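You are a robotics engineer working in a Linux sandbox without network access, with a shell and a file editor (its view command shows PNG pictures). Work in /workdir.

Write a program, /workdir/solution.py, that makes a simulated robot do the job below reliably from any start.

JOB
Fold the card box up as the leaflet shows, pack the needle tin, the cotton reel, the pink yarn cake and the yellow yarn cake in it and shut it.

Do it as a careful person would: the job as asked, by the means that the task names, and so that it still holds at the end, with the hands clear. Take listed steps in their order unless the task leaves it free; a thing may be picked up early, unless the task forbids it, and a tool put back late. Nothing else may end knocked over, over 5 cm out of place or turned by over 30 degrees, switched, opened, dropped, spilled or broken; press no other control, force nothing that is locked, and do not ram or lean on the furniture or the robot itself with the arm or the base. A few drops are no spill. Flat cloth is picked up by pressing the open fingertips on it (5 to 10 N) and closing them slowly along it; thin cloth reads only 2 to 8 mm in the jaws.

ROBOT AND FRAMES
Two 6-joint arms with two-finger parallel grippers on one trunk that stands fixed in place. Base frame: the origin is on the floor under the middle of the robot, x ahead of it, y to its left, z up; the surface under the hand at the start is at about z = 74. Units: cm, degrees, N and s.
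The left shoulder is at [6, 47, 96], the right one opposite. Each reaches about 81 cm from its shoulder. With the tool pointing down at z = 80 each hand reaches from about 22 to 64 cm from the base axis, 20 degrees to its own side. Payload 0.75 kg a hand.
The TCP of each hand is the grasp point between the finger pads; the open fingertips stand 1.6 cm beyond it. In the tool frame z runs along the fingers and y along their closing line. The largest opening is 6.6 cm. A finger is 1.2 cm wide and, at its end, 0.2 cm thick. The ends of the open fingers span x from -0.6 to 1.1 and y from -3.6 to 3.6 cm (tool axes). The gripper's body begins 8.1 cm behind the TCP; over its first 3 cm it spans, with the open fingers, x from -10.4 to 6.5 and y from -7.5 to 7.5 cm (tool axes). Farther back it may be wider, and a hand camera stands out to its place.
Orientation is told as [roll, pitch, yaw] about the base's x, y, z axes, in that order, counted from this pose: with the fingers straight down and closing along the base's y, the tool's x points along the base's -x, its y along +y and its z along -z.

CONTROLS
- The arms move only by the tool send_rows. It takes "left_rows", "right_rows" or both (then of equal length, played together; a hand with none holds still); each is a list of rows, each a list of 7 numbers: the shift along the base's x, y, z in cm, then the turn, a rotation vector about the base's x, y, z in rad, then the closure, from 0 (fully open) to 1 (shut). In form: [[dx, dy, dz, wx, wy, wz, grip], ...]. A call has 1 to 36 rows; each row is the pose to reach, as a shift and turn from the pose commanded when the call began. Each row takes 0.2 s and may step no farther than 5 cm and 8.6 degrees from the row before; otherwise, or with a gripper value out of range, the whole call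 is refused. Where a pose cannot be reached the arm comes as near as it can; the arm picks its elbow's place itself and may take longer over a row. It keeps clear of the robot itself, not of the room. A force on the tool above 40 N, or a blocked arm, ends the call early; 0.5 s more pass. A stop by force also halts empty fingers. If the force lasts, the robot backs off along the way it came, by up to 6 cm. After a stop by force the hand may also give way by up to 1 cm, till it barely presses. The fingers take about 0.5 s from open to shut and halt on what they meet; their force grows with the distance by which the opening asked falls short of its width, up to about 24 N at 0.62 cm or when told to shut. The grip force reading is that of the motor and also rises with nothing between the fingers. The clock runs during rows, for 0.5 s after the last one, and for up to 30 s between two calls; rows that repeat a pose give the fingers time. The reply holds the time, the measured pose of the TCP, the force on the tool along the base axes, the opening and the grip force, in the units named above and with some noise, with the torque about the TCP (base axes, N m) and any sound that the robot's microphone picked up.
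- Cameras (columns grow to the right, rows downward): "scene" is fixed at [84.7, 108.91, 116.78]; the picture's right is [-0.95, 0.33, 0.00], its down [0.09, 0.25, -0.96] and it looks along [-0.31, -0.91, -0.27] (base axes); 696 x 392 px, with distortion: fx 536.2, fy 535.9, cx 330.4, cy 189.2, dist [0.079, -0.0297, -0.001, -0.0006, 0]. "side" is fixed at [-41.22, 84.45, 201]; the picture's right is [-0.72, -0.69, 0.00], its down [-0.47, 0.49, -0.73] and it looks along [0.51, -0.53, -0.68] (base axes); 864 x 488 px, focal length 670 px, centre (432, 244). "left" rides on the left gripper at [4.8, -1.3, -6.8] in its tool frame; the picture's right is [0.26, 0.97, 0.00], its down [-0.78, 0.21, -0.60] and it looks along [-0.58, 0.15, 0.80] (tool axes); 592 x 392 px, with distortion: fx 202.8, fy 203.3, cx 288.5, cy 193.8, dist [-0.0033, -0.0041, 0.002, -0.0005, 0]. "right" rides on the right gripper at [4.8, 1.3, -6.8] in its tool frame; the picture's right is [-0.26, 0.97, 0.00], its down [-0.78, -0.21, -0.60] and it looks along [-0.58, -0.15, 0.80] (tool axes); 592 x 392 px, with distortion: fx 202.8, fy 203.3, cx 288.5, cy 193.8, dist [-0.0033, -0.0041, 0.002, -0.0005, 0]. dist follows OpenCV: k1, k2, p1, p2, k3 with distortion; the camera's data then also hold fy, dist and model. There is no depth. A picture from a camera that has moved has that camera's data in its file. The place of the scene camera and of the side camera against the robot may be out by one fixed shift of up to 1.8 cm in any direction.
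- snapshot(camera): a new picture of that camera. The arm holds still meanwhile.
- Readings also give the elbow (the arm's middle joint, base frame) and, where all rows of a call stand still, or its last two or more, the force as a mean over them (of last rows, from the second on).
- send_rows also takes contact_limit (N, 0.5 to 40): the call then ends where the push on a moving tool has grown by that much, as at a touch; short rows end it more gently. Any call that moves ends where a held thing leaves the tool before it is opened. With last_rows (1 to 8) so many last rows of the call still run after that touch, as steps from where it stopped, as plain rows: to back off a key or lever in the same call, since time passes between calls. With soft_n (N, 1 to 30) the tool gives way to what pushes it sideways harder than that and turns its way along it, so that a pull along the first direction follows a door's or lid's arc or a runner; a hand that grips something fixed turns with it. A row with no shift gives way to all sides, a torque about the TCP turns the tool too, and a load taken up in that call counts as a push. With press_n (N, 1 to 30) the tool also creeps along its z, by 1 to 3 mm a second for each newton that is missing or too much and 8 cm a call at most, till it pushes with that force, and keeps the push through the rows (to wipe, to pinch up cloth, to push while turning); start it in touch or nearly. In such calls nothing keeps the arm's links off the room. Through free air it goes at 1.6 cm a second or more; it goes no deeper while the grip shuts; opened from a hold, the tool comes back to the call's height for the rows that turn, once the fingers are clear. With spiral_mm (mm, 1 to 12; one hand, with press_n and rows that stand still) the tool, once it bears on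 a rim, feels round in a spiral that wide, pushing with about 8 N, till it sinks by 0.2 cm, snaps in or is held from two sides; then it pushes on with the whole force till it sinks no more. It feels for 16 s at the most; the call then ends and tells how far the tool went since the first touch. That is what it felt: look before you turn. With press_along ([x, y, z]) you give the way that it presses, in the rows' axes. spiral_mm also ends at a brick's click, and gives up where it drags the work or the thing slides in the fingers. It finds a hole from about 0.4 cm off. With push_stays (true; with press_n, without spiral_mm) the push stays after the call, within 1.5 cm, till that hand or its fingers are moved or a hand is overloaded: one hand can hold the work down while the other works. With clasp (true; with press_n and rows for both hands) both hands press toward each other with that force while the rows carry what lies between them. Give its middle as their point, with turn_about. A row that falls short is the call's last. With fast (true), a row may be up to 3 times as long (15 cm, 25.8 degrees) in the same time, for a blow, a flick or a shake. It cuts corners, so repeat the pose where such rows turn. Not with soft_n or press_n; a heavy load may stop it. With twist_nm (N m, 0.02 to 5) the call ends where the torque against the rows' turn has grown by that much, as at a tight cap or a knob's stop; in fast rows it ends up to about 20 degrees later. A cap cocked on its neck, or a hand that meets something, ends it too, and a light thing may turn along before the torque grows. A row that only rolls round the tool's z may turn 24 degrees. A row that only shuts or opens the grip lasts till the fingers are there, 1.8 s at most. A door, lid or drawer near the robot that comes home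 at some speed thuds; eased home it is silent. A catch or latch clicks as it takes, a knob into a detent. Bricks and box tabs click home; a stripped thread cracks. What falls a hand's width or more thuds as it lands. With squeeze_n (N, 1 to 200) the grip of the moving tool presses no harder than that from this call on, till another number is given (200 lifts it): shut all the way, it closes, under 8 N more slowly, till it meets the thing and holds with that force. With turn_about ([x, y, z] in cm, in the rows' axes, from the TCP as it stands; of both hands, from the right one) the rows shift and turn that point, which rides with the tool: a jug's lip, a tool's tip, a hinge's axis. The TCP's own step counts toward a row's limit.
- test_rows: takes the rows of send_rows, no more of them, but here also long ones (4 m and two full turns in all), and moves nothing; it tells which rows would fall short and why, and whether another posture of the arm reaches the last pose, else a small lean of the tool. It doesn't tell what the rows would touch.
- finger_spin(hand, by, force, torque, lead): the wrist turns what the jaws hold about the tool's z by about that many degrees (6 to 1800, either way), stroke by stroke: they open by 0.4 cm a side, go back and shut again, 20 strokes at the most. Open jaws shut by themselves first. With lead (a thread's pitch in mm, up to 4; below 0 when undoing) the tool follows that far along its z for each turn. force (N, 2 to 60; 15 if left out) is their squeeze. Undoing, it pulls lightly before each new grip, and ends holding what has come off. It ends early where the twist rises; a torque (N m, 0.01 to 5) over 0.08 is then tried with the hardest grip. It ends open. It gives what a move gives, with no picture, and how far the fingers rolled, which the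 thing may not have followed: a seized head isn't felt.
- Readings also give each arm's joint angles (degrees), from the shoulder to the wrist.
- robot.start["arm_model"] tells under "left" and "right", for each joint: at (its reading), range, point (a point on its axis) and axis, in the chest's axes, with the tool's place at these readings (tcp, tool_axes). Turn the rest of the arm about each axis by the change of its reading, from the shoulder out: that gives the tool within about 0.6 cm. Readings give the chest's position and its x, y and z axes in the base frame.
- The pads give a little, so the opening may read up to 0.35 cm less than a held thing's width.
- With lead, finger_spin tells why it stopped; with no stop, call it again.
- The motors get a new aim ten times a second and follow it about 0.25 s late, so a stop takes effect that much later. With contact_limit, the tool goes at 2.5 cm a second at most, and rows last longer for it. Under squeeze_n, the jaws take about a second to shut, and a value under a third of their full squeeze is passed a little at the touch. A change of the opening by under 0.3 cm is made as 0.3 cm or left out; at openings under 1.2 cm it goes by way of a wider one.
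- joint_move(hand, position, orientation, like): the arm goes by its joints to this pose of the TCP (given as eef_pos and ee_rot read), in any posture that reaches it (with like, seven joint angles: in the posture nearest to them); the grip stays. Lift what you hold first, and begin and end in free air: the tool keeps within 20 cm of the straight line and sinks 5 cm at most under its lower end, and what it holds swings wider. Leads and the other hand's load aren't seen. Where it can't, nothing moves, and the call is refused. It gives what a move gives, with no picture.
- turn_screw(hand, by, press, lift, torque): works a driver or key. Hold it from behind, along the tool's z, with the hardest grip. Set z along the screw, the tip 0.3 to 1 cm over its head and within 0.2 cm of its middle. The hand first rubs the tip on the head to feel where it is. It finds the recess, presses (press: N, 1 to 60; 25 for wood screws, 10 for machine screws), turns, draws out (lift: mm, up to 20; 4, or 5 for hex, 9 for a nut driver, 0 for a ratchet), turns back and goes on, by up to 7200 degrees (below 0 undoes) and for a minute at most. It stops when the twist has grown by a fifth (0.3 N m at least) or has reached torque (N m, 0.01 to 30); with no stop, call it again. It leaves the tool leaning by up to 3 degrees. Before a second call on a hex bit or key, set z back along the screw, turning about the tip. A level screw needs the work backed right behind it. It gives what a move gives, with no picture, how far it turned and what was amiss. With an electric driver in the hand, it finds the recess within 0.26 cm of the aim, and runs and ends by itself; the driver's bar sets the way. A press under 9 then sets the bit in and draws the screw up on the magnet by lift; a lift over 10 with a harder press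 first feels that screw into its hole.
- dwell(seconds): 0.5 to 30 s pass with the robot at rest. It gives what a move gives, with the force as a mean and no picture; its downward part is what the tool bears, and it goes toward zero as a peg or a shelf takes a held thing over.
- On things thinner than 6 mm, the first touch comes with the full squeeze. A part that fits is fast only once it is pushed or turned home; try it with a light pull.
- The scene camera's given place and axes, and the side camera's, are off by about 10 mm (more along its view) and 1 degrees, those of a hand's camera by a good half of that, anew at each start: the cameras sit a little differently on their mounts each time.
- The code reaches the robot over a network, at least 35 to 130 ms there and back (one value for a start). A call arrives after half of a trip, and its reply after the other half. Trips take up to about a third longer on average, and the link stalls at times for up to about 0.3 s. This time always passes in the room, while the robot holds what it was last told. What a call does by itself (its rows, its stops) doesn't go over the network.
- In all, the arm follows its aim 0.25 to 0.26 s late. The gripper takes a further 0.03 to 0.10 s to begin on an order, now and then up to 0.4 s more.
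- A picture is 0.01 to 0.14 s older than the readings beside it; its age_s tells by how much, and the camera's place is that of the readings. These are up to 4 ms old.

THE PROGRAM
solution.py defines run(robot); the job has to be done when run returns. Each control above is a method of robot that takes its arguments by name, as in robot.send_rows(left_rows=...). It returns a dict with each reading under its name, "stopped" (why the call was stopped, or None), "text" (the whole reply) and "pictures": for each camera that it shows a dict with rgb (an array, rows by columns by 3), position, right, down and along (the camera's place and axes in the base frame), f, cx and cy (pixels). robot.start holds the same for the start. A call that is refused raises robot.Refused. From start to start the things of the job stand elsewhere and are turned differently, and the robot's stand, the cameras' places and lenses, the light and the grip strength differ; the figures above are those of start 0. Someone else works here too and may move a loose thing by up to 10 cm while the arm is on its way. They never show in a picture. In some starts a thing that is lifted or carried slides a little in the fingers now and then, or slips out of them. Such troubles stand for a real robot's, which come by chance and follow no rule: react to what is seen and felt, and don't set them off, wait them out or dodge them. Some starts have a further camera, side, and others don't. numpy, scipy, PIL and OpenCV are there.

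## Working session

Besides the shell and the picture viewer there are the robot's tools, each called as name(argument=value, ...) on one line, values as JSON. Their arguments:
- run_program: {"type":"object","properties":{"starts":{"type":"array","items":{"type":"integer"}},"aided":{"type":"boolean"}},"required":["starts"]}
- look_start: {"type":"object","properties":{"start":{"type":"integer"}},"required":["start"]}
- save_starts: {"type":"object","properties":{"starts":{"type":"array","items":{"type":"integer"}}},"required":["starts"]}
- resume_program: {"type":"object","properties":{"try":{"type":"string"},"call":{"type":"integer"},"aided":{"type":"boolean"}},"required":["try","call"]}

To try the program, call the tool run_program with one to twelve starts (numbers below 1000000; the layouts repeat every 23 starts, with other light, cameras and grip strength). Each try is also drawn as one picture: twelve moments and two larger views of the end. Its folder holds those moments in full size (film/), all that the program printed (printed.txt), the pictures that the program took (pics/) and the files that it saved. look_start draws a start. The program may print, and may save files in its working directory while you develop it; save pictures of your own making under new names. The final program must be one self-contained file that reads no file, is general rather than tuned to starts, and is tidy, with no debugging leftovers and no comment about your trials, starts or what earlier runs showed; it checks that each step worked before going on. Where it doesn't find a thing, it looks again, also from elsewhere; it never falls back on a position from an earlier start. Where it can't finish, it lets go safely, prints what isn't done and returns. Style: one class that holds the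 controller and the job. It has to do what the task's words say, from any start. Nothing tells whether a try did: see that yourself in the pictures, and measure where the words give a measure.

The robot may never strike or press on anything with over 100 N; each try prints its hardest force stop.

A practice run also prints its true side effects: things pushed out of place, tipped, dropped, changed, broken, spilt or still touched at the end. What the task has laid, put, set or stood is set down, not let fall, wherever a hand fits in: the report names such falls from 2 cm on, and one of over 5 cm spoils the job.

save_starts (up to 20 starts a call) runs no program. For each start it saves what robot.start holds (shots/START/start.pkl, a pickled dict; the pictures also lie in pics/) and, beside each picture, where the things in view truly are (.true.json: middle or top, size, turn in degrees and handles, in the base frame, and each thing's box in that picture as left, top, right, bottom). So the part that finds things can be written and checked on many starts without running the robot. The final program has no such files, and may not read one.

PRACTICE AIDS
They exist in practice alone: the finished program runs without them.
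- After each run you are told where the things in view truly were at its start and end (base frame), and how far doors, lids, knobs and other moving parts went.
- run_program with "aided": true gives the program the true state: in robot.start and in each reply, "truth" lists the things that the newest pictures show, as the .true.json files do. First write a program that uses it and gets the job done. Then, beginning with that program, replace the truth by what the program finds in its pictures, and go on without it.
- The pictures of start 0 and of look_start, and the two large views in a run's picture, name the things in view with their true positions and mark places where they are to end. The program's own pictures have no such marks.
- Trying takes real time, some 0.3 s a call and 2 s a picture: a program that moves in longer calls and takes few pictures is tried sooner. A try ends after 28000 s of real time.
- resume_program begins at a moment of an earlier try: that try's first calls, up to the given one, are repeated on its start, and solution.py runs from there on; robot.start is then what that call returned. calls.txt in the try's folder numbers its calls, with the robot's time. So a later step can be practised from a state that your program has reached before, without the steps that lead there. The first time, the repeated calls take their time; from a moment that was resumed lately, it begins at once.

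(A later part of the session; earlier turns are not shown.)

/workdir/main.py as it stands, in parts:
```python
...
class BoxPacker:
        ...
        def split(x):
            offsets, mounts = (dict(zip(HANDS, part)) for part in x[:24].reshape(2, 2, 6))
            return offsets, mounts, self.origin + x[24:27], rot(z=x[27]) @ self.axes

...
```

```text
truly, at the start (base frame, cm): card box middle [37.2, -12.1, 74.1], turned -26.0 degrees; needle tin middle [63.1, -44.8, 74.9], turned 88.0 degrees; card box inside top [37.2, -12.0, 74.3], turned -26.0 degrees; cotton reel middle [29.6, -52.9, 75.1], turned 71.0 degrees; pink yarn cake middle [29.4, 35.9, 75.2], turned -159.0 degrees; yellow yarn cake middle [49.1, 31.1, 75.2], turned 105.0 degrees; card box front wall middle [32.2, -22.3, 74.1], turned to -0.0 degrees (shut 90.0, open 0.0); card box wall top middle [30.8, -25.0, 74.1], turned to -0.0 degrees (shut 90.0, open 0.0); card box inner wall middle [29.5, -27.6, 74.1], turned to -0.0 degrees (shut 90.0, open 0.0); card box left lid wing middle [38.3, 12.3, 74.1], turned to 0.0 degrees (shut 90.0, open 0.0); card box right front ear middle [41.9, -27.0, 74.1], turned to -0.0 degrees (shut 90.0, open 0.0); card box left back ear middle [32.4, 2.7, 74.1], turned to 0.0 degrees (shut 90.0, open 0.0); card box left front ear middle [22.5, -17.5, 74.1], turned to -0.0 degrees (shut 90.0, open 0.0); card box lid middle [46.9, 7.7, 74.1], turned to 0.0 degrees (shut 90.0, open 0.0); card box right side middle [46.9, -16.9, 74.1], turned to -0.0 degrees (shut 90.0, open 0.0); card box back wall middle [42.2, -2.0, 74.1], turned to -0.0 degrees (shut 90.0, open 0.0)
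truly, at the end (base frame, cm): card box middle [39.6, -0.6, 74.1], turned 0.0 degrees; needle tin middle [36.9, -4.0, 75.2], turned 0.0 degrees; cotton reel middle [43.7, -3.8, 75.4], turned 85.0 degrees; pink yarn cake middle [36.7, 2.1, 75.5], turned -147.0 degrees; yellow yarn cake middle [43.0, 1.9, 75.5], turned 111.0 degrees; card box wall top middle [39.5, -9.0, 79.5], turned to 86.2 degrees (shut 90.0, open 0.0); card box front wall middle [39.5, -9.3, 76.8], turned to 89.5 degrees (shut 90.0, open 0.0); card box inner wall middle [39.5, -8.6, 76.9], turned to 93.0 degrees (shut 90.0, open 0.0); card box lid flap middle [39.6, -8.2, 77.2], turned to 87.3 degrees (shut 90.0, open 0.0); card box right front ear middle [44.8, -9.0, 76.8], turned to 89.6 degrees (shut 90.0, open 0.0); card box left front ear middle [34.3, -8.9, 76.8], turned to 89.6 degrees (shut 90.0, open 0.0); card box lid middle [39.6, 0.1, 79.4], turned to 92.5 degrees (shut 90.0, open 0.0); card box back wall middle [39.7, 8.1, 76.8], turned to 87.7 degrees (shut 90.0, open 0.0); card box left back ear middle [34.4, 7.8, 76.8], turned to 89.5 degrees (shut 90.0, open 0.0); card box right back ear middle [44.9, 7.7, 76.8], turned to 89.5 degrees (shut 90.0, open 0.0); card box right lid wing middle [47.1, -0.3, 77.4], turned to 96.6 degrees (shut 90.0, open 0.0)
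truly, parts that move: card box front wall turns from 90 (shut) to 0 (open) degrees: -0 at the start, -0.1 to 90.5 on the way, 89.5 at the end; card box wall top turns from 90 (shut) to 0 (open) degrees: -0 at the start, -0.1 to 98.2 on the way, 86.2 at the end; card box inner wall turns from 90 (shut) to 0 (open) degrees: -0 at the start, -0 to 109.5 on the way, 93 at the end; card box left lid wing turns from 90 (shut) to 0 (open) degrees: 0 at the start, 0 to 163 on the way, 96.7 at the end; card box right front ear turns from 90 (shut) to 0 (open) degrees: -0 at the start, -48.3 to 155.7 on the way, 89.6 at the end; card box left back ear turns from 90 (shut) to 0 (open) degrees: 0 at the start, -56.7 to 156.6 on the way, 89.5 at the end; card box left front ear turns from 90 (shut) to 0 (open) degrees: -0 at the start, -56.8 to 155.8 on the way, 89.6 at the end; card box lid turns from 90 (shut) to 0 (open) degrees: 0 at the start, -1.5 to 92.5 on the way, 92.5 at the end
The box is folded, packed and shut.

start 140: the program ran to its end; ended at 1096 s after 503 calls; force stops 0; side effects: none; picture: runs/111_start140/film.png
truly, at the start (base frame, cm): card box middle [33.6, -9.8, 74.1], turned -33.0 degrees; needle tin middle [41.6, -38.2, 74.9], turned 164.0 degrees; card box inside top [33.7, -9.7, 74.3], turned -33.0 degrees; cotton reel middle [43.4, -31.2, 75.1], turned 33.0 degrees; pink yarn cake middle [24.9, 36.3, 75.2], turned 159.0 degrees; yellow yarn cake middle [58.9, 34.7, 75.2], turned -163.0 degrees; card box left back ear middle [30.6, 5.5, 74.1], turned to 0.0 degrees (shut 90.0, open 0.0); card box front wall middle [27.5, -19.4, 74.1], turned to -0.0 degrees (shut 90.0, open 0.0); card box wall top middle [25.9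, -21.9, 74.1], turned to -0.0 degrees (shut 90.0, open 0.0); card box left lid wing middle [37.5, 14.4, 74.1], turned to 0.0 degrees (shut 90.0, open 0.0); card box right side middle [42.7, -15.7, 74.1], turned to -0.0 degrees (shut 90.0, open 0.0); card box right front ear middle [36.6, -25.1, 74.1], turned to -0.0 degrees (shut 90.0, open 0.0); card box inner wall middle [24.3, -24.4, 74.1], turned to -0.0 degrees (shut 90.0, open 0.0); card box left side middle [24.5, -4.0, 74.1], turned to -0.0 degrees (shut 90.0, open 0.0); card box left front ear middle [18.5, -13.5, 74.1], turned to -0.0 degrees (shut 90.0, open 0.0); card box back wall middle [39.7, -0.3, 74.1], turned to -0.0 degrees (shut 90.0, open 0.0)
truly, at the end (base frame, cm): card box middle [39.7, -1.1, 74.1], turned -1.0 degrees; needle tin middle [37.0, -4.4, 75.2], turned 179.0 degrees; card box inside top [39.7, -0.9, 74.3], turned -1.0 degrees; cotton reel middle [43.9, -4.4, 75.4], turned -74.0 degrees; pink yarn cake middle [36.7, 1.9, 75.5], turned 170.0 degrees; yellow yarn cake middle [43.2, 1.4, 75.5], turned -151.0 degrees; card box wall top middle [39.5, -9.5, 79.5], turned to 85.6 degrees (shut 90.0, open 0.0); card box front wall middle [39.5, -9.8, 76.8], turned to 89.5 degrees (shut 90.0, open 0.0); card box lid flap middle [39.5, -8.6, 77.3], turned to 87.4 degrees (shut 90.0, open 0.0); card box inner wall middle [39.5, -9.1, 76.9], turned to 93.6 degrees (shut 90.0, open 0.0); card box left front ear middle [34.3, -9.3, 76.8], turned to 89.6 degrees (shut 90.0, open 0.0); card box right front ear middle [44.7, -9.6, 76.7], turned to 89.6 degrees (shut 90.0, open 0.0); card box lid middle [39.7, -0.4, 79.5], turned to 92.3 degrees (shut 90.0, open 0.0); card box back wall middle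 [39.9, 7.7, 76.8], turned to 87.6 degrees (shut 90.0, open 0.0); card box left back ear middle [34.7, 7.4, 76.8], turned to 89.5 degrees (shut 90.0, open 0.0); card box right back ear middle [45.1, 7.1, 76.7], turned to 89.6 degrees (shut 90.0, open 0.0)
truly, parts that move: card box left back ear turns from 90 (shut) to 0 (open) degrees: 0 at the start, -62.6 to 155.7 on the way, 89.5 at the end; card box front wall turns from 90 (shut) to 0 (open) degrees: -0 at the start, -0.1 to 90.5 on the way, 89.5 at the end; card box wall top turns from 90 (shut) to 0 (open) degrees: -0 at the start, -0.1 to 97.8 on the way, 85.6 at the end; card box left lid wing turns from 90 (shut) to 0 (open) degrees: 0 at the start, 0 to 159.9 on the way, 94.6 at the end; card box right side turns from 90 (shut) to 0 (open) degrees: -0 at the start, -0 to 152.6 on the way, 91 at the end; card box right front ear turns from 90 (shut) to 0 (open) degrees: -0 at the start, -48.2 to 155.6 on the way, 89.6 at the end; card box inner wall turns from 90 (shut) to 0 (open) degrees: -0 at the start, -0 to 109.3 on the way, 93.6 at the end; card box left side turns from 90 (shut) to 0 (open) degrees: -0 at the start, -0 to 156 on the way, 90 at the end
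The box is folded, packed and shut.

start 141: the program ran to its end; ended at 1061 s after 492 calls; force stops 0; side effects: none; picture: runs/111_start141/film.png
truly, at the start (base frame, cm): card box middle [35.4, -10.5, 74.1], turned -29.0 degrees; needle tin middle [54.4, -44.3, 74.9], turned -45.0 degrees; card box inside top [35.5, -10.4, 74.3], turned -29.0 degrees; cotton reel middle [23.6, -45.3, 75.1], turned -12.0 degrees; pink yarn cake middle [62.4, 29.5, 75.2], turned -52.0 degrees; yellow yarn cake middle [32.9, 36.5, 75.2], turned 48.0 degrees; card box right front ear middle [39.3, -25.6, 74.1], turned to -0.0 degrees (shut 90.0, open 0.0); card box front wall middle [29.8, -20.4, 74.1], turned to -0.0 degrees (shut 90.0, open 0.0); card box wall top middle [28.3, -23.0, 74.1], turned to -0.0 degrees (shut 90.0, open 0.0); card box inner wall middle [26.9, -25.5, 74.1], turned to -0.0 degrees (shut 90.0, open 0.0); card box right side middle [44.8, -15.8, 74.1], turned to -0.0 degrees (shut 90.0, open 0.0); card box left front ear middle [20.4, -15.0, 74.1], turned to -0.0 degrees (shut 90.0, open 0.0); card box left back ear middle [31.5, 4.6, 74.1], turned to 0.0 degrees (shut 90.0, open 0.0); card box left side middle [26.0, -5.2, 74.1], turned to -0.0 degrees (shut 90.0, open 0.0); card box left lid wing middle [37.9, 13.9, 74.1], turned to 0.0 degrees (shut 90.0, open 0.0); card box back wall middle [41.0, -0.6, 74.1], turned to -0.0 degrees (shut 90.0, open 0.0)
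truly, at the end (base frame, cm): card box middle [39.0, 0.0, 74.1], turned 1.0 degrees; needle tin middle [36.8, -3.5, 75.2], turned 2.0 degrees; card box inside top [39.0, 0.2, 74.3], turned 1.0 degrees; cotton reel middle [43.6, -3.1, 75.4], turned -17.0 degrees; pink yarn cake middle [35.8, 2.8, 75.5], turned -49.0 degrees; yellow yarn cake middle [42.5, 2.9, 75.5], turned 58.0 degrees; card box wall top middle [39.1, -8.3, 79.5], turned to 85.6 degrees (shut 90.0, open 0.0); card box front wall middle [39.1, -8.7, 76.8], turned to 89.5 degrees (shut 90.0, open 0.0); card box inner wall middle [39.1, -8.0, 76.9], turned to 93.6 degrees (shut 90.0, open 0.0); card box lid flap middle [39.1, -7.5, 77.2], turned to 87.2 degrees (shut 90.0, open 0.0); card box right front ear middle [44.4, -8.3, 76.8], turned to 89.6 degrees (shut 90.0, open 0.0); card box left front ear middle [33.9, -8.4, 76.8], turned to 89.6 degrees (shut 90.0, open 0.0); card box lid middle [39.0, 0.7, 79.4], turned to 92.6 degrees (shut 90.0, open 0.0); card box back wall middle [38.9, 8.8, 76.8], turned to 87.7 degrees (shut 90.0, open 0.0); card box right back ear middle [44.1, 8.4, 76.8], turned to 89.5 degrees (shut 90.0, open 0.0); card box left back ear middle [33.7, 8.3, 76.8], turned to 89.5 degrees (shut 90.0, open 0.0)
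truly, parts that move: card box right front ear turns from 90 (shut) to 0 (open) degrees: -0 at the start, -48.6 to 154.6 on the way, 89.6 at the end; card box front wall turns from 90 (shut) to 0 (open) degrees: -0 at the start, -0.1 to 90.5 on the way, 89.5 at the end; card box wall top turns from 90 (shut) to 0 (open) degrees: -0 at the start, -0.1 to 97.5 on the way, 85.6 at the end; card box inner wall turns from 90 (shut) to 0 (open) degrees: -0 at the start, -0 to 109.3 on the way, 93.6 at the end; card box right side turns from 90 (shut) to 0 (open) degrees: -0 at the start, -0 to 152.6 on the way, 89.5 at the end; card box left front ear turns from 90 (shut) to 0 (open) degrees: -0 at the start, -57.8 to 155.7 on the way, 89.6 at the end; card box left back ear turns from 90 (shut) to 0 (open) degrees: 0 at the start, -57.8 to 156.1 on the way, 89.5 at the end; card box left side turns from 90 (shut) to 0 (open) degrees: -0 at the start, -0 to 154.5 on the way, 90.1 at the end
The box is folded, packed and shut.

start 142: the program ran to its end; ended at 1044 s after 482 calls; force stops 0; side effects: none; picture: runs/111_start142/film.png
truly, at the start (base frame, cm): card box middle [46.9, -14.5, 74.1], turned 6.0 degrees; needle tin middle [45.5, -46.3, 74.9], turned 17.0 degrees; card box inside top [46.8, -14.3, 74.3], turned 6.0 degrees; cotton reel middle [29.3, -47.2, 75.1], turned -135.0 degrees; pink yarn cake middle [39.2, 30.6, 75.2], turned 61.0 degrees; yellow yarn cake middle [64.1, 23.2, 75.2], turned -98.0 degrees; card box left front ear middle [37.3, -26.8, 74.1], turned to -0.0 degrees (shut 90.0, open 0.0); card box inner wall middle [48.7, -31.6, 74.1], turned to -0.0 degrees (shut 90.0, open 0.0); card box wall top middle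 [48.4, -28.7, 74.1], turned to -0.0 degrees (shut 90.0, open 0.0); card box front wall middle [48.1, -25.7, 74.1], turned to -0.0 degrees (shut 90.0, open 0.0); card box left side middle [36.1, -15.6, 74.1], turned to -0.0 degrees (shut 90.0, open 0.0); card box left lid wing middle [34.7, 6.8, 74.1], turned to 0.0 degrees (shut 90.0, open 0.0); card box right front ear middle [58.8, -24.5, 74.1], turned to -0.0 degrees (shut 90.0, open 0.0); card box left back ear middle [34.9, -4.5, 74.1], turned to 0.0 degrees (shut 90.0, open 0.0); card box lid middle [44.5, 7.5, 74.1], turned to 0.0 degrees (shut 90.0, open 0.0); card box back wall middle [45.6, -3.2, 74.1], turned to -0.0 degrees (shut 90.0, open 0.0)
truly, at the end (base frame, cm): card box middle [39.6, -0.2, 74.1], turned -1.0 degrees; needle tin middle [37.4, -3.6, 75.2], turned -1.0 degrees; card box inside top [39.6, 0.0, 74.3], turned -1.0 degrees; cotton reel middle [43.8, -3.2, 75.4], turned -134.0 degrees; pink yarn cake middle [36.7, 2.9, 75.5], turned 68.0 degrees; yellow yarn cake middle [41.8, 2.3, 75.5], turned -80.0 degrees; card box wall top middle [39.5, -8.5, 79.5], turned to 85.8 degrees (shut 90.0, open 0.0); card box front wall middle [39.5, -8.9, 76.8], turned to 89.5 degrees (shut 90.0, open 0.0); card box inner wall middle [39.5, -8.1, 76.9], turned to 93.5 degrees (shut 90.0, open 0.0); card box lid flap middle [39.5, -7.7, 77.2], turned to 87.2 degrees (shut 90.0, open 0.0); card box left front ear middle [34.3, -8.5, 76.8], turned to 89.6 degrees (shut 90.0, open 0.0); card box right front ear middle [44.8, -8.6, 76.8], turned to 89.6 degrees (shut 90.0, open 0.0); card box lid middle [39.6, 0.5, 79.4], turned to 92.6 degrees (shut 90.0, open 0.0); card box back wall middle [39.7, 8.6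, 76.8], turned to 87.6 degrees (shut 90.0, open 0.0); card box right back ear middle [44.9, 8.1, 76.8], turned to 89.5 degrees (shut 90.0, open 0.0); card box left back ear middle [34.5, 8.2, 76.8], turned to 89.6 degrees (shut 90.0, open 0.0)
truly, parts that move: card box left front ear turns from 90 (shut) to 0 (open) degrees: -0 at the start, -69.1 to 155.7 on the way, 89.6 at the end; card box inner wall turns from 90 (shut) to 0 (open) degrees: -0 at the start, -0 to 109.7 on the way, 93.5 at the end; card box wall top turns from 90 (shut) to 0 (open) degrees: -0 at the start, -0 to 97.6 on the way, 85.8 at the end; card box front wall turns from 90 (shut) to 0 (open) degrees: -0 at the start, -0.1 to 90.5 on the way, 89.5 at the end; card box left side turns from 90 (shut) to 0 (open) degrees: -0 at the start, -0 to 158 on the way, 90.3 at the end; card box left lid wing turns from 90 (shut) to 0 (open) degrees: 0 at the start, 0 to 158.3 on the way, 93.6 at the end; card box right front ear turns from 90 (shut) to 0 (open) degrees: -0 at the start, -47.6 to 155.9 on the way, 89.6 at the end; card box left back ear turns from 90 (shut) to 0 (open) degrees: 0 at the start, -69.1 to 157.1 on the way, 89.6 at the end
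The box is folded, packed and shut.

start 143: the program ran to its end; ended at 1051 s after 493 calls; force stops 0; side effects: none; picture: runs/111_start143/film.png
truly, at the start (base frame, cm): card box middle [39.2, -5.4, 74.1], turned 1.0 degrees; needle tin middle [43.2, -33.1, 74.9], turned -23.0 degrees; card box inside top [39.2, -5.3, 74.3], turned 1.0 degrees; cotton reel middle [59.0, -24.3, 75.1], turned -43.0 degrees; pink yarn cake middle [40.4, 35.3, 75.2], turned -104.0 degrees; yellow yarn cake middle [54.2, 32.4, 75.2], turned 89.0 degrees; card box front wall middle [39.4, -16.8, 74.1], turned to -0.0 degrees (shut 90.0, open 0.0); card box lid middle [38.9, 16.7, 74.1], turned to 0.0 degrees (shut 90.0, open 0.0); card box wall top middle [39.4, -19.8, 74.1], turned to -0.0 degrees (shut 90.0, open 0.0); card box inner wall middle [39.5, -22.7, 74.1], turned to -0.0 degrees (shut 90.0, open 0.0); card box back wall middle [39.0, 5.9, 74.1], turned to -0.0 degrees (shut 90.0, open 0.0); card box left front ear middle [28.6, -16.9, 74.1], turned to -0.0 degrees (shut 90.0, open 0.0); card box right lid wing middle [48.6, 17.2, 74.1], turned to 0.0 degrees (shut 90.0, open 0.0); card box left lid wing middle [29.1, 16.9, 74.1], turned to 0.0 degrees (shut 90.0, open 0.0); card box right front ear middle [50.2, -16.5, 74.1], turned to -0.0 degrees (shut 90.0, open 0.0); card box lid flap middle [38.7, 27.0, 74.1], turned to 0.0 degrees (shut 90.0, open 0.0)
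truly, at the end (base frame, cm): card box middle [39.3, -0.3, 74.1], turned 0.0 degrees; needle tin middle [36.6, -3.8, 75.2], turned 0.0 degrees; card box inside top [39.3, -0.2, 74.3], turned 0.0 degrees; cotton reel middle [42.1, -3.7, 75.4], turned -61.0 degrees; pink yarn cake middle [36.6, 2.3, 75.5], turned -97.0 degrees; yellow yarn cake middle [43.1, 2.0, 75.5], turned 95.0 degrees; card box wall top middle [39.3, -8.7, 79.5], turned to 86.8 degrees (shut 90.0, open 0.0); card box front wall middle [39.3, -9.0, 76.8], turned to 89.5 degrees (shut 90.0, open 0.0); card box lid flap middle [39.3, -7.8, 77.2], turned to 87.4 degrees (shut 90.0, open 0.0); card box inner wall middle [39.3, -8.3, 76.9], turned to 92.4 degrees (shut 90.0, open 0.0); card box left front ear middle [34.1, -8.7, 76.8], turned to 89.6 degrees (shut 90.0, open 0.0); card box right front ear middle [44.5, -8.7, 76.7], turned to 89.6 degrees (shut 90.0, open 0.0); card box lid middle [39.3, 0.4, 79.4], turned to 92.4 degrees (shut 90.0, open 0.0); card box back wall middle [39.3, 8.4, 76.8], turned to 87.7 degrees (shut 90.0, open 0.0); card box left back ear middle [34.1, 8.0, 76.8], turned to 89.6 degrees (shut 90.0, open 0.0); card box right back ear middle [44.5, 8.0, 76.7], turned to 89.7 degrees (shut 90.0, open 0.0)
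truly, parts that move: card box front wall turns from 90 (shut) to 0 (open) degrees: -0 at the start, -0.1 to 90.5 on the way, 89.5 at the end; card box lid turns from 90 (shut) to 0 (open) degrees: 0 at the start, -1.4 to 92.4 on the way, 92.4 at the end; card box wall top turns from 90 (shut) to 0 (open) degrees: -0 at the start, -0.1 to 97.8 on the way, 86.8 at the end; card box inner wall turns from 90 (shut) to 0 (open) degrees: -0 at the start, -0 to 109.6 on the way, 92.4 at the end; card box back wall turns from 90 (shut) to 0 (open) degrees: -0 at the start, -0.9 to 90.5 on the way, 87.7 at the end; card box left front ear turns from 90 (shut) to 0 (open) degrees: -0 at the start, -68.4 to 155.6 on the way, 89.6 at the end; card box right lid wing turns from 90 (shut) to 0 (open) degrees: 0 at the start, 0 to 162.6 on the way, 96.4 at the end; card box left lid wing turns from 90 (shut) to 0 (open) degrees: 0 at the start, 0 to 163.5 on the way, 97 at the end
The box is folded, packed and shut.

start 144: the program ran to its end; ended at 564 s after 359 calls; force stops 0; side effects: none; picture: runs/111_start144/film.png
truly, at the start (base frame, cm): card box middle [44.0, -10.1, 74.1], turned 171.0 degrees; needle tin middle [58.7, -46.3, 74.9], turned -111.0 degrees; card box inside top [44.0, -10.2, 74.3], turned 171.0 degrees; cotton reel middle [24.2, -21.4, 75.1], turned 126.0 degrees; pink yarn cake middle [38.4, 36.7, 75.2], turned 55.0 degrees; yellow yarn cake middle [57.1, 36.7, 75.2], turned -28.0 degrees; card box right side middle [33.3, -8.4, 74.1], turned to -0.0 degrees (shut 90.0, open 0.0); card box right back ear middle [31.6, -19.5, 74.1], turned to 0.0 degrees (shut 90.0, open 0.0); card box right front ear middle [35.1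, 2.7, 74.1], turned to -0.0 degrees (shut 90.0, open 0.0); card box back wall middle [42.2, -21.2, 74.1], turned to -0.0 degrees (shut 90.0, open 0.0); card box inner wall middle [46.7, 7.0, 74.1], turned to -0.0 degrees (shut 90.0, open 0.0); card box wall top middle [46.2, 4.1, 74.1], turned to -0.0 degrees (shut 90.0, open 0.0); card box right lid wing middle [30.8, -30.7, 74.1], turned to 0.0 degrees (shut 90.0, open 0.0); card box front wall middle [45.8, 1.1, 74.1], turned to -0.0 degrees (shut 90.0, open 0.0); card box lid middle [40.5, -31.9, 74.1], turned to 0.0 degrees (shut 90.0, open 0.0); card box left side middle [54.7, -11.7, 74.1], turned to -0.0 degrees (shut 90.0, open 0.0)
truly, at the end (base frame, cm): card box middle [44.0, -10.1, 74.1], turned 171.0 degrees; needle tin middle [58.7, -46.3, 74.9], turned -111.0 degrees; card box inside top [44.0, -10.2, 74.3], turned 171.0 degrees; cotton reel middle [23.0, -12.0, 75.1], turned 131.0 degrees; pink yarn cake middle [38.4, 36.7, 75.2], turned 55.0 degrees; yellow yarn cake middle [57.1, 36.7, 75.2], turned -28.0 degrees; card box lid flap middle [38.9, -42.1, 74.1], turned to 0.0 degrees (shut 90.0, open 0.0); card box lid middle [40.5, -31.9, 74.1], turned to 0.0 degrees (shut 90.0, open 0.0); card box right lid wing middle [30.8, -30.7, 74.1], turned to 0.0 degrees (shut 90.0, open 0.0); card box left lid wing middle [50.1, -33.8, 74.1], turned to 0.0 degrees (shut 90.0, open 0.0); card box inner wall middle [46.7, 7.0, 74.1], turned to -0.0 degrees (shut 90.0, open 0.0); card box wall top middle [46.2, 4.1, 74.1], turned to -0.0 degrees (shut 90.0, open 0.0); card box right front ear middle [35.1, 2.7, 74.1], turned to -0.0 degrees (shut 90.0, open 0.0); card box front wall middle [45.8, 1.1,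 74.1], turned to -0.0 degrees (shut 90.0, open 0.0); card box back wall middle [42.2, -21.2, 74.1], turned to -0.0 degrees (shut 90.0, open 0.0); card box right back ear middle [31.6, -19.5, 74.1], turned to 0.0 degrees (shut 90.0, open 0.0)
truly, parts that move: card box right side turns from 90 (shut) to 0 (open) degrees: -0 at the start, -0 to -0 on the way, -0 at the end; card box right back ear turns from 90 (shut) to 0 (open) degrees: 0 at the start, 0 to 0 on the way, 0 at the end; card box right front ear turns from 90 (shut) to 0 (open) degrees: -0 at the start, -0 to -0 on the way, -0 at the end; card box back wall turns from 90 (shut) to 0 (open) degrees: -0 at the start, -0 to -0 on the way, -0 at the end; card box inner wall turns from 90 (shut) to 0 (open) degrees: -0 at the start, -0 to -0 on the way, -0 at the end; card box wall top turns from 90 (shut) to 0 (open) degrees: -0 at the start, -0 to -0 on the way, -0 at the end; card box right lid wing turns from 90 (shut) to 0 (open) degrees: 0 at the start, 0 to 0 on the way, 0 at the end; card box front wall turns from 90 (shut) to 0 (open) degrees: -0 at the start, -0 to -0 on the way, -0 at the end
Not done, as it did not work in several tries: clear the work area, fold up the far side, fold up the near side, fold in the ears, raise the front wall, lock the front wall, fold the back wall, fold the far wing, fold the near wing, fold the flap, pack the needle tin, pack the cotton reel, pack the pink yarn cake, pack the yellow yarn cake, shut the lid

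start 145: the program ran to its end; ended at 1051 s after 488 calls; force stops 0; side effects: none; picture: runs/111_start145/film.png
truly, at the start (base frame, cm): card box middle [44.6, 0.3, 74.1], turned 165.0 degrees; needle tin middle [41.3, -40.2, 74.9], turned -38.0 degrees; card box inside top [44.6, 0.1, 74.3], turned 165.0 degrees; cotton reel middle [61.6, -49.1, 75.1], turned -64.0 degrees; pink yarn cake middle [56.4, 37.5, 75.2], turned -92.0 degrees; yellow yarn cake middle [36.2, 40.5, 75.2], turned -41.0 degrees; card box right front ear middle [37.0, 13.9, 74.1], turned to -0.0 degrees (shut 90.0, open 0.0); card box right side middle [34.1, 3.0, 74.1], turned to -0.0 degrees (shut 90.0, open 0.0); card box right lid wing middle [29.5, -19.0, 74.1], turned to 0.0 degrees (shut 90.0, open 0.0); card box right back ear middle [31.3, -7.9, 74.1], turned to 0.0 degrees (shut 90.0, open 0.0); card box lid middle [39.0, -21.1, 74.1], turned to 0.0 degrees (shut 90.0, open 0.0); card box back wall middle [41.7, -10.7, 74.1], turned to -0.0 degrees (shut 90.0, open 0.0); card box front wall middle [47.5, 11.2, 74.1], turned to -0.0 degrees (shut 90.0, open 0.0); card box wall top middle [48.2, 14.1, 74.1], turned to -0.0 degrees (shut 90.0, open 0.0); card box inner wall middle [49.0, 17.0, 74.1], turned to -0.0 degrees (shut 90.0, open 0.0); card box lid flap middle [36.4, -31.1, 74.1], turned to 0.0 degrees (shut 90.0, open 0.0)
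truly, at the end (base frame, cm): card box middle [39.3, 0.9, 74.1], turned -179.0 degrees; card box inside top [39.3, 0.7, 74.3], turned -179.0 degrees; cotton reel middle [43.3, -2.9, 75.4], turned -60.0 degrees; pink yarn cake middle [36.4, 3.6, 75.5], turned -80.0 degrees; yellow yarn cake middle [42.9, 3.7, 75.5], turned -29.0 degrees; card box wall top middle [39.2, 9.2, 79.5], turned to 86.0 degrees (shut 90.0, open 0.0); card box front wall middle [39.2, 9.5, 76.8], turned to 89.5 degrees (shut 90.0, open 0.0); card box inner wall middle [39.2, 8.8, 76.9], turned to 93.2 degrees (shut 90.0, open 0.0); card box lid flap middle [39.2, 8.4, 77.1], turned to 87.0 degrees (shut 90.0, open 0.0); card box left front ear middle [44.4, 9.3, 76.8], turned to 89.6 degrees (shut 90.0, open 0.0); card box right front ear middle [34.0, 9.1, 76.8], turned to 89.6 degrees (shut 90.0, open 0.0); card box lid middle [39.3, 0.1, 79.4], turned to 92.8 degrees (shut 90.0, open 0.0); card box back wall middle [39.4, -7.9, 76.8], turned to 87.7 degrees (shut 90.0, open 0.0); card box right back ear middle [34.2, -7.6, 76.8], turned to 89.5 degrees (shut 90.0, open 0.0); card box left back ear middle [44.6, -7.4, 76.8], turned to 89.5 degrees (shut 90.0, open 0.0); card box left lid wing middle [46.8, 0.6, 77.3], turned to 96.4 degrees (shut 90.0, open 0.0)
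truly, parts that move: card box right front ear turns from 90 (shut) to 0 (open) degrees: -0 at the start, -68.7 to 155.4 on the way, 89.6 at the end; card box right side turns from 90 (shut) to 0 (open) degrees: -0 at the start, -0 to 157.9 on the way, 90.3 at the end; card box right lid wing turns from 90 (shut) to 0 (open) degrees: 0 at the start, 0 to 160.4 on the way, 94.9 at the end; card box right back ear turns from 90 (shut) to 0 (open) degrees: 0 at the start, -68.6 to 154.1 on the way, 89.5 at the end; card box lid turns from 90 (shut) to 0 (open) degrees: 0 at the start, -1.5 to 92.8 on the way, 92.8 at the end; card box back wall turns from 90 (shut) to 0 (open) degrees: -0 at the start, -0.5 to 90.5 on the way, 87.7 at the end; card box front wall turns from 90 (shut) to 0 (open) degrees: -0 at the start, -0.1 to 90.5 on the way, 89.5 at the end; card box wall top turns from 90 (shut) to 0 (open) degrees: -0 at the start, -0.1 to 98.6 on the way, 86 at the end
The box is folded, packed and shut.

start 146: the program ran to its end; ended at 1028 s after 489 calls; force stops 0; side effects: none; picture: runs/111_start146/film.png
truly, at the start (base frame, cm): card box middle [37.1, -7.4, 74.1], turned 3.0 degrees; needle tin middle [38.4, -37.9, 74.9], turned -144.0 degrees; card box inside top [37.1, -7.2, 74.3], turned 3.0 degrees; cotton reel middle [26.9, -43.0, 75.1], turned -108.0 degrees; pink yarn cake middle [34.9, 33.6, 75.2], turned -70.0 degrees; yellow yarn cake middle [40.0, 47.9, 75.2], turned 56.0 degrees; card box left front ear middle [26.9, -19.2, 74.1], turned to -0.0 degrees (shut 90.0, open 0.0); card box left back ear middle [25.7, 3.3, 74.1], turned to 0.0 degrees (shut 90.0, open 0.0); card box front wall middle [37.7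, -18.7, 74.1], turned to -0.0 degrees (shut 90.0, open 0.0); card box left lid wing middle [26.2, 14.5, 74.1], turned to 0.0 degrees (shut 90.0, open 0.0); card box wall top middle [37.9, -21.7, 74.1], turned to -0.0 degrees (shut 90.0, open 0.0); card box left side middle [26.3, -8.0, 74.1], turned to -0.0 degrees (shut 90.0, open 0.0); card box back wall middle [36.5, 3.9, 74.1], turned to -0.0 degrees (shut 90.0, open 0.0); card box inner wall middle [38.0, -24.6, 74.1], turned to -0.0 degrees (shut 90.0, open 0.0); card box lid middle [36.0, 14.7, 74.1], turned to 0.0 degrees (shut 90.0, open 0.0); card box right front ear middle [48.5, -18.1, 74.1], turned to -0.0 degrees (shut 90.0, open 0.0)
truly, at the end (base frame, cm): card box middle [39.3, -0.2, 74.1], turned 0.0 degrees; card box inside top [39.3, -0.1, 74.3], turned 0.0 degrees; cotton reel middle [43.8, -3.4, 75.4], turned -119.0 degrees; pink yarn cake middle [36.5, 2.4, 75.5], turned -58.0 degrees; yellow yarn cake middle [43.3, 2.6, 75.5], turned 56.0 degrees; card box wall top middle [39.4, -8.6, 79.5], turned to 85.7 degrees (shut 90.0, open 0.0); card box front wall middle [39.4, -8.9, 76.8], turned to 89.5 degrees (shut 90.0, open 0.0); card box lid flap middle [39.4, -7.8, 77.3], turned to 87.4 degrees (shut 90.0, open 0.0); card box inner wall middle [39.4, -8.2, 76.9], turned to 93.5 degrees (shut 90.0, open 0.0); card box left front ear middle [34.2, -8.6, 76.8], turned to 89.6 degrees (shut 90.0, open 0.0); card box right front ear middle [44.6, -8.5, 76.8], turned to 89.6 degrees (shut 90.0, open 0.0); card box lid middle [39.3, 0.5, 79.5], turned to 92.3 degrees (shut 90.0, open 0.0); card box back wall middle [39.3, 8.5, 76.8], turned to 87.6 degrees (shut 90.0, open 0.0); card box right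 back ear middle [44.5, 8.2, 76.8], turned to 89.5 degrees (shut 90.0, open 0.0); card box left back ear middle [34.0, 8.1, 76.8], turned to 89.6 degrees (shut 90.0, open 0.0); card box left lid wing middle [31.8, 0.1, 77.4], turned to 94.9 degrees (shut 90.0, open 0.0)
truly, parts that move: card box left front ear turns from 90 (shut) to 0 (open) degrees: -0 at the start, -52.5 to 156.1 on the way, 89.6 at the end; card box left back ear turns from 90 (shut) to 0 (open) degrees: 0 at the start, -52.5 to 156.3 on the way, 89.6 at the end; card box front wall turns from 90 (shut) to 0 (open) degrees: -0 at the start, -0.1 to 90.5 on the way, 89.5 at the end; card box left lid wing turns from 90 (shut) to 0 (open) degrees: 0 at the start, 0 to 160.6 on the way, 94.9 at the end; card box wall top turns from 90 (shut) to 0 (open) degrees: -0 at the start, -0 to 97.6 on the way, 85.7 at the end; card box left side turns from 90 (shut) to 0 (open) degrees: -0 at the start, -0 to 153 on the way, 89.9 at the end; card box back wall turns from 90 (shut) to 0 (open) degrees: -0 at the start, -0.6 to 90.5 on the way, 87.6 at the end; card box inner wall turns from 90 (shut) to 0 (open) degrees: -0 at the start, -0 to 109.6 on the way, 93.5 at the end
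The box is folded, packed and shut.

start 149: the program ran to its end; ended at 1047 s after 483 calls; force stops 0; side effects: none; picture: runs/111_start149/film.png
truly, at the start (base frame, cm): card box middle [34.2, 4.4, 74.1], turned 11.0 degrees; needle tin middle [35.8, -35.1, 74.9], turned -16.0 degrees; card box inside top [34.2, 4.6, 74.3], turned 11.0 degrees; cotton reel middle [36.9, -21.2, 75.1], turned -39.0 degrees; pink yarn cake middle [28.7, 49.5, 75.2], turned 146.0 degrees; yellow yarn cake middle [47.9, 32.3, 75.2], turned 23.0 degrees; card box left front ear middle [25.8, -8.7, 74.1], turned to -0.0 degrees (shut 90.0, open 0.0); card box front wall middle [36.4, -6.7, 74.1], turned to -0.0 degrees (shut 90.0, open 0.0); card box wall top middle [37.0, -9.6, 74.1], turned to -0.0 degrees (shut 90.0, open 0.0); card box left side middle [23.6, 2.3, 74.1], turned to -0.0 degrees (shut 90.0, open 0.0); card box inner wall middle [37.6, -12.5, 74.1], turned to -0.0 degrees (shut 90.0, open 0.0); card box right lid wing middle [39.4, 28.4, 74.1], turned to 0.0 degrees (shut 90.0, open 0.0); card box lid middle [29.9, 26.1, 74.1], turned to 0.0 degrees (shut 90.0, open 0.0); card box right back ear middle [42.6, 17.6, 74.1], turned to 0.0 degrees (shut 90.0, open 0.0); card box back wall middle [32.0, 15.5, 74.1], turned to -0.0 degrees (shut 90.0, open 0.0); card box lid flap middle [27.9, 36.3, 74.1], turned to 0.0 degrees (shut 90.0, open 0.0)
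truly, at the end (base frame, cm): card box middle [39.6, -0.7, 74.1], turned 0.0 degrees; needle tin middle [36.9, -4.4, 75.2], turned 0.0 degrees; card box inside top [39.6, -0.5, 74.3], turned 0.0 degrees; cotton reel middle [44.0, -3.8, 75.4], turned -25.0 degrees; pink yarn cake middle [36.5, 2.2, 75.5], turned 147.0 degrees; yellow yarn cake middle [43.3, 2.2, 75.5], turned 30.0 degrees; card box wall top middle [39.6, -9.1, 79.5], turned to 85.7 degrees (shut 90.0, open 0.0); card box front wall middle [39.6, -9.4, 76.8], turned to 89.5 degrees (shut 90.0, open 0.0); card box inner wall middle [39.6, -8.7, 76.9], turned to 93.5 degrees (shut 90.0, open 0.0); card box lid flap middle [39.6, -8.2, 77.1], turned to 87.1 degrees (shut 90.0, open 0.0); card box right front ear middle [44.8, -9.1, 76.8], turned to 89.6 degrees (shut 90.0, open 0.0); card box left front ear middle [34.4, -9.1, 76.8], turned to 89.6 degrees (shut 90.0, open 0.0); card box lid middle [39.6, 0.0, 79.4], turned to 92.7 degrees (shut 90.0, open 0.0); card box back wall middle [39.6, 8.1, 76.8], turned to 87.7 degrees (shut 90.0, open 0.0); card box left back ear middle [34.4, 7.6, 76.8], turned to 89.5 degrees (shut 90.0, open 0.0); card box right lid wing middle [47.1, -0.3, 77.3], turned to 96.2 degrees (shut 90.0, open 0.0)
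truly, parts that move: card box left front ear turns from 90 (shut) to 0 (open) degrees: -0 at the start, -69.4 to 155.5 on the way, 89.6 at the end; card box front wall turns from 90 (shut) to 0 (open) degrees: -0 at the start, -0.1 to 90.5 on the way, 89.5 at the end; card box wall top turns from 90 (shut) to 0 (open) degrees: -0 at the start, -0.1 to 97.8 on the way, 85.7 at the end; card box left side turns from 90 (shut) to 0 (open) degrees: -0 at the start, -0 to 158.1 on the way, 90.1 at the end; card box inner wall turns from 90 (shut) to 0 (open) degrees: -0 at the start, -0.1 to 110 on the way, 93.5 at the end; card box right lid wing turns from 90 (shut) to 0 (open) degrees: 0 at the start, 0 to 164 on the way, 96.2 at the end; card box lid turns from 90 (shut) to 0 (open) degrees: 0 at the start, -1.6 to 92.7 on the way, 92.7 at the end; card box right back ear turns from 90 (shut) to 0 (open) degrees: 0 at the start, -50.2 to 154.9 on the way, 89.5 at the end
The box is folded, packed and shut.
```

```bash
cd /workdir && awk 'NR>=36 && NR<=110 {printf "%s:%s:%s ", $1,$2,substr($4,1,4)}' runs/111_start144/calls.txt; echo; ls runs/111_start144/pics/*.png | sed 's/.*\///' | sort -n | tr '\n' ' '
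python3 - <<'E'
import cv2,glob,numpy as np
fs=sorted(glob.glob('runs/111_start144/pics/*.png'),key=lambda f:int(f.split('/')[-1].split('_')[0]))
fs=[f for f in fs if int(f.split('/')[-1].split('_')[0])>40][:12]
ims=[]
for f in fs:
    im=cv2.resize(cv2.imread(f)[::-1,::-1],None,fx=.6,fy=.6,interpolation=cv2.INTER_AREA)
    cv2.putText(im,f.split('/')[-1],(5,15),0,0.5,(0,0,255),1);ims.append(im)
cv2.imwrite('v/m.png',np.vstack([np.hstack(ims[i:i+4]) for i in range(0,12,4)]))
E
```

```text
36:59.7:send 37:59.8:snap 38:60.9:send 39:70.7:test 40:73.6:send 41:73.7:snap 42:73.9:test 43:75.6:send 44:76.8:send 45:82.7:send 46:84.1:send 47:85.0:send 48:86.6:send 49:89.7:send 50:89.8:test 51:91.7:send 52:91.8:snap 53:95.7:send 54:98.2:send 55:101.9:send 56:102.0:snap 57:104.3:send 58:104.5:snap 59:106.8:send 60:107.0:snap 61:109.5:send 62:109.6:snap 63:112.3:send 64:112.4:snap 65:115.0:send 66:115.1:snap 67:118.6:send 68:122.9:send 69:123.0:snap 70:125.4:send 71:125.5:snap 72:127.9:send 73:128.0:snap 74:130.6:send 75:130.7:snap 76:133.4:send 77:133.6:snap 78:136.1:send 79:136.3:snap 80:137.8:send 81:138.6:send 82:140.1:send 83:140.9:send 84:144.8:send 85:144.9:test 86:147.8:send 87:147.9:snap 88:150.4:send 89:154.1:send 90:154.2:snap 91:156.5:send 92:156.7:snap 93:159.0:send 94:159.1:snap 95:161.6:send 96:161.7:snap 97:164.4:send 98:164.6:snap 99:167.1:send 100:167.2:snap 101:170.7:send 102:175.0:send 103:175.1:snap 104:177.5:send 105:177.7:snap 106:180.0:send 107:180.2:snap 108:182.7:send 109:182.8:snap 110:185.6:send 
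000_left.png 000_right.png 000_scene.png 000_side.png 007_left.png 010_left.png 012_left.png 015_left.png 017_left.png 020_left.png 022_left.png 025_left.png 028_right.png 031_right.png 033_right.png 036_right.png 038_right.png 041_right.png 043_right.png 046_right.png 051_right.png 065_right.png 071_right.png 073_right.png 075_right.png 078_right.png 080_right.png 082_right.png 086_left.png 089_left.png 091_left.png 093_left.png 096_left.png 098_left.png 107_right.png 111_right.png 113_right.png 116_right.png 118_right.png 120_right.png 122_right.png 126_left.png 128_left.png 131_left.png 133_left.png 135_left.png 137_left.png 147_right.png 150_right.png 152_right.png 155_right.png 157_right.png 159_right.png 161_right.png 165_left.png 167_left.png 169_left.png 172_left.png 174_left.png 176_left.png 185_right.png 188_right.png 190_right.png 193_right.png 195_right.png 197_right.png 199_right.png 203_left.png 205_left.png 207_left.png 209_left.png 211_left.png 213_left.png 222_right.png 226_right.png 228_right.png 230_right.png 232_right.png 234_right.png 236_right.png 240_left.png 242_left.png 244_left.png 246_left.png 248_left.png 251_left.png 259_right.png 262_right.png 265_right.png 267_right.png 269_right.png 271_right.png 273_right.png 277_left.png 279_left.png 281_left.png 283_left.png 285_left.png 287_left.png 296_right.png 299_right.png 301_right.png 303_right.png 305_right.png 307_right.png 310_right.png 313_left.png 315_left.png 317_left.png 319_left.png 321_left.png 323_left.png 332_right.png 335_right.png 337_right.png 339_right.png 342_right.png 344_right.png 346_right.png 349_left.png 351_left.png 353_left.png 355_left.png 357_left.png 360_left.png 368_right.png 371_right.png 373_right.png 375_right.png 377_right.png 380_right.png 382_right.png 385_left.png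 387_left.png 389_left.png 391_left.png 393_left.png 395_left.png 
```

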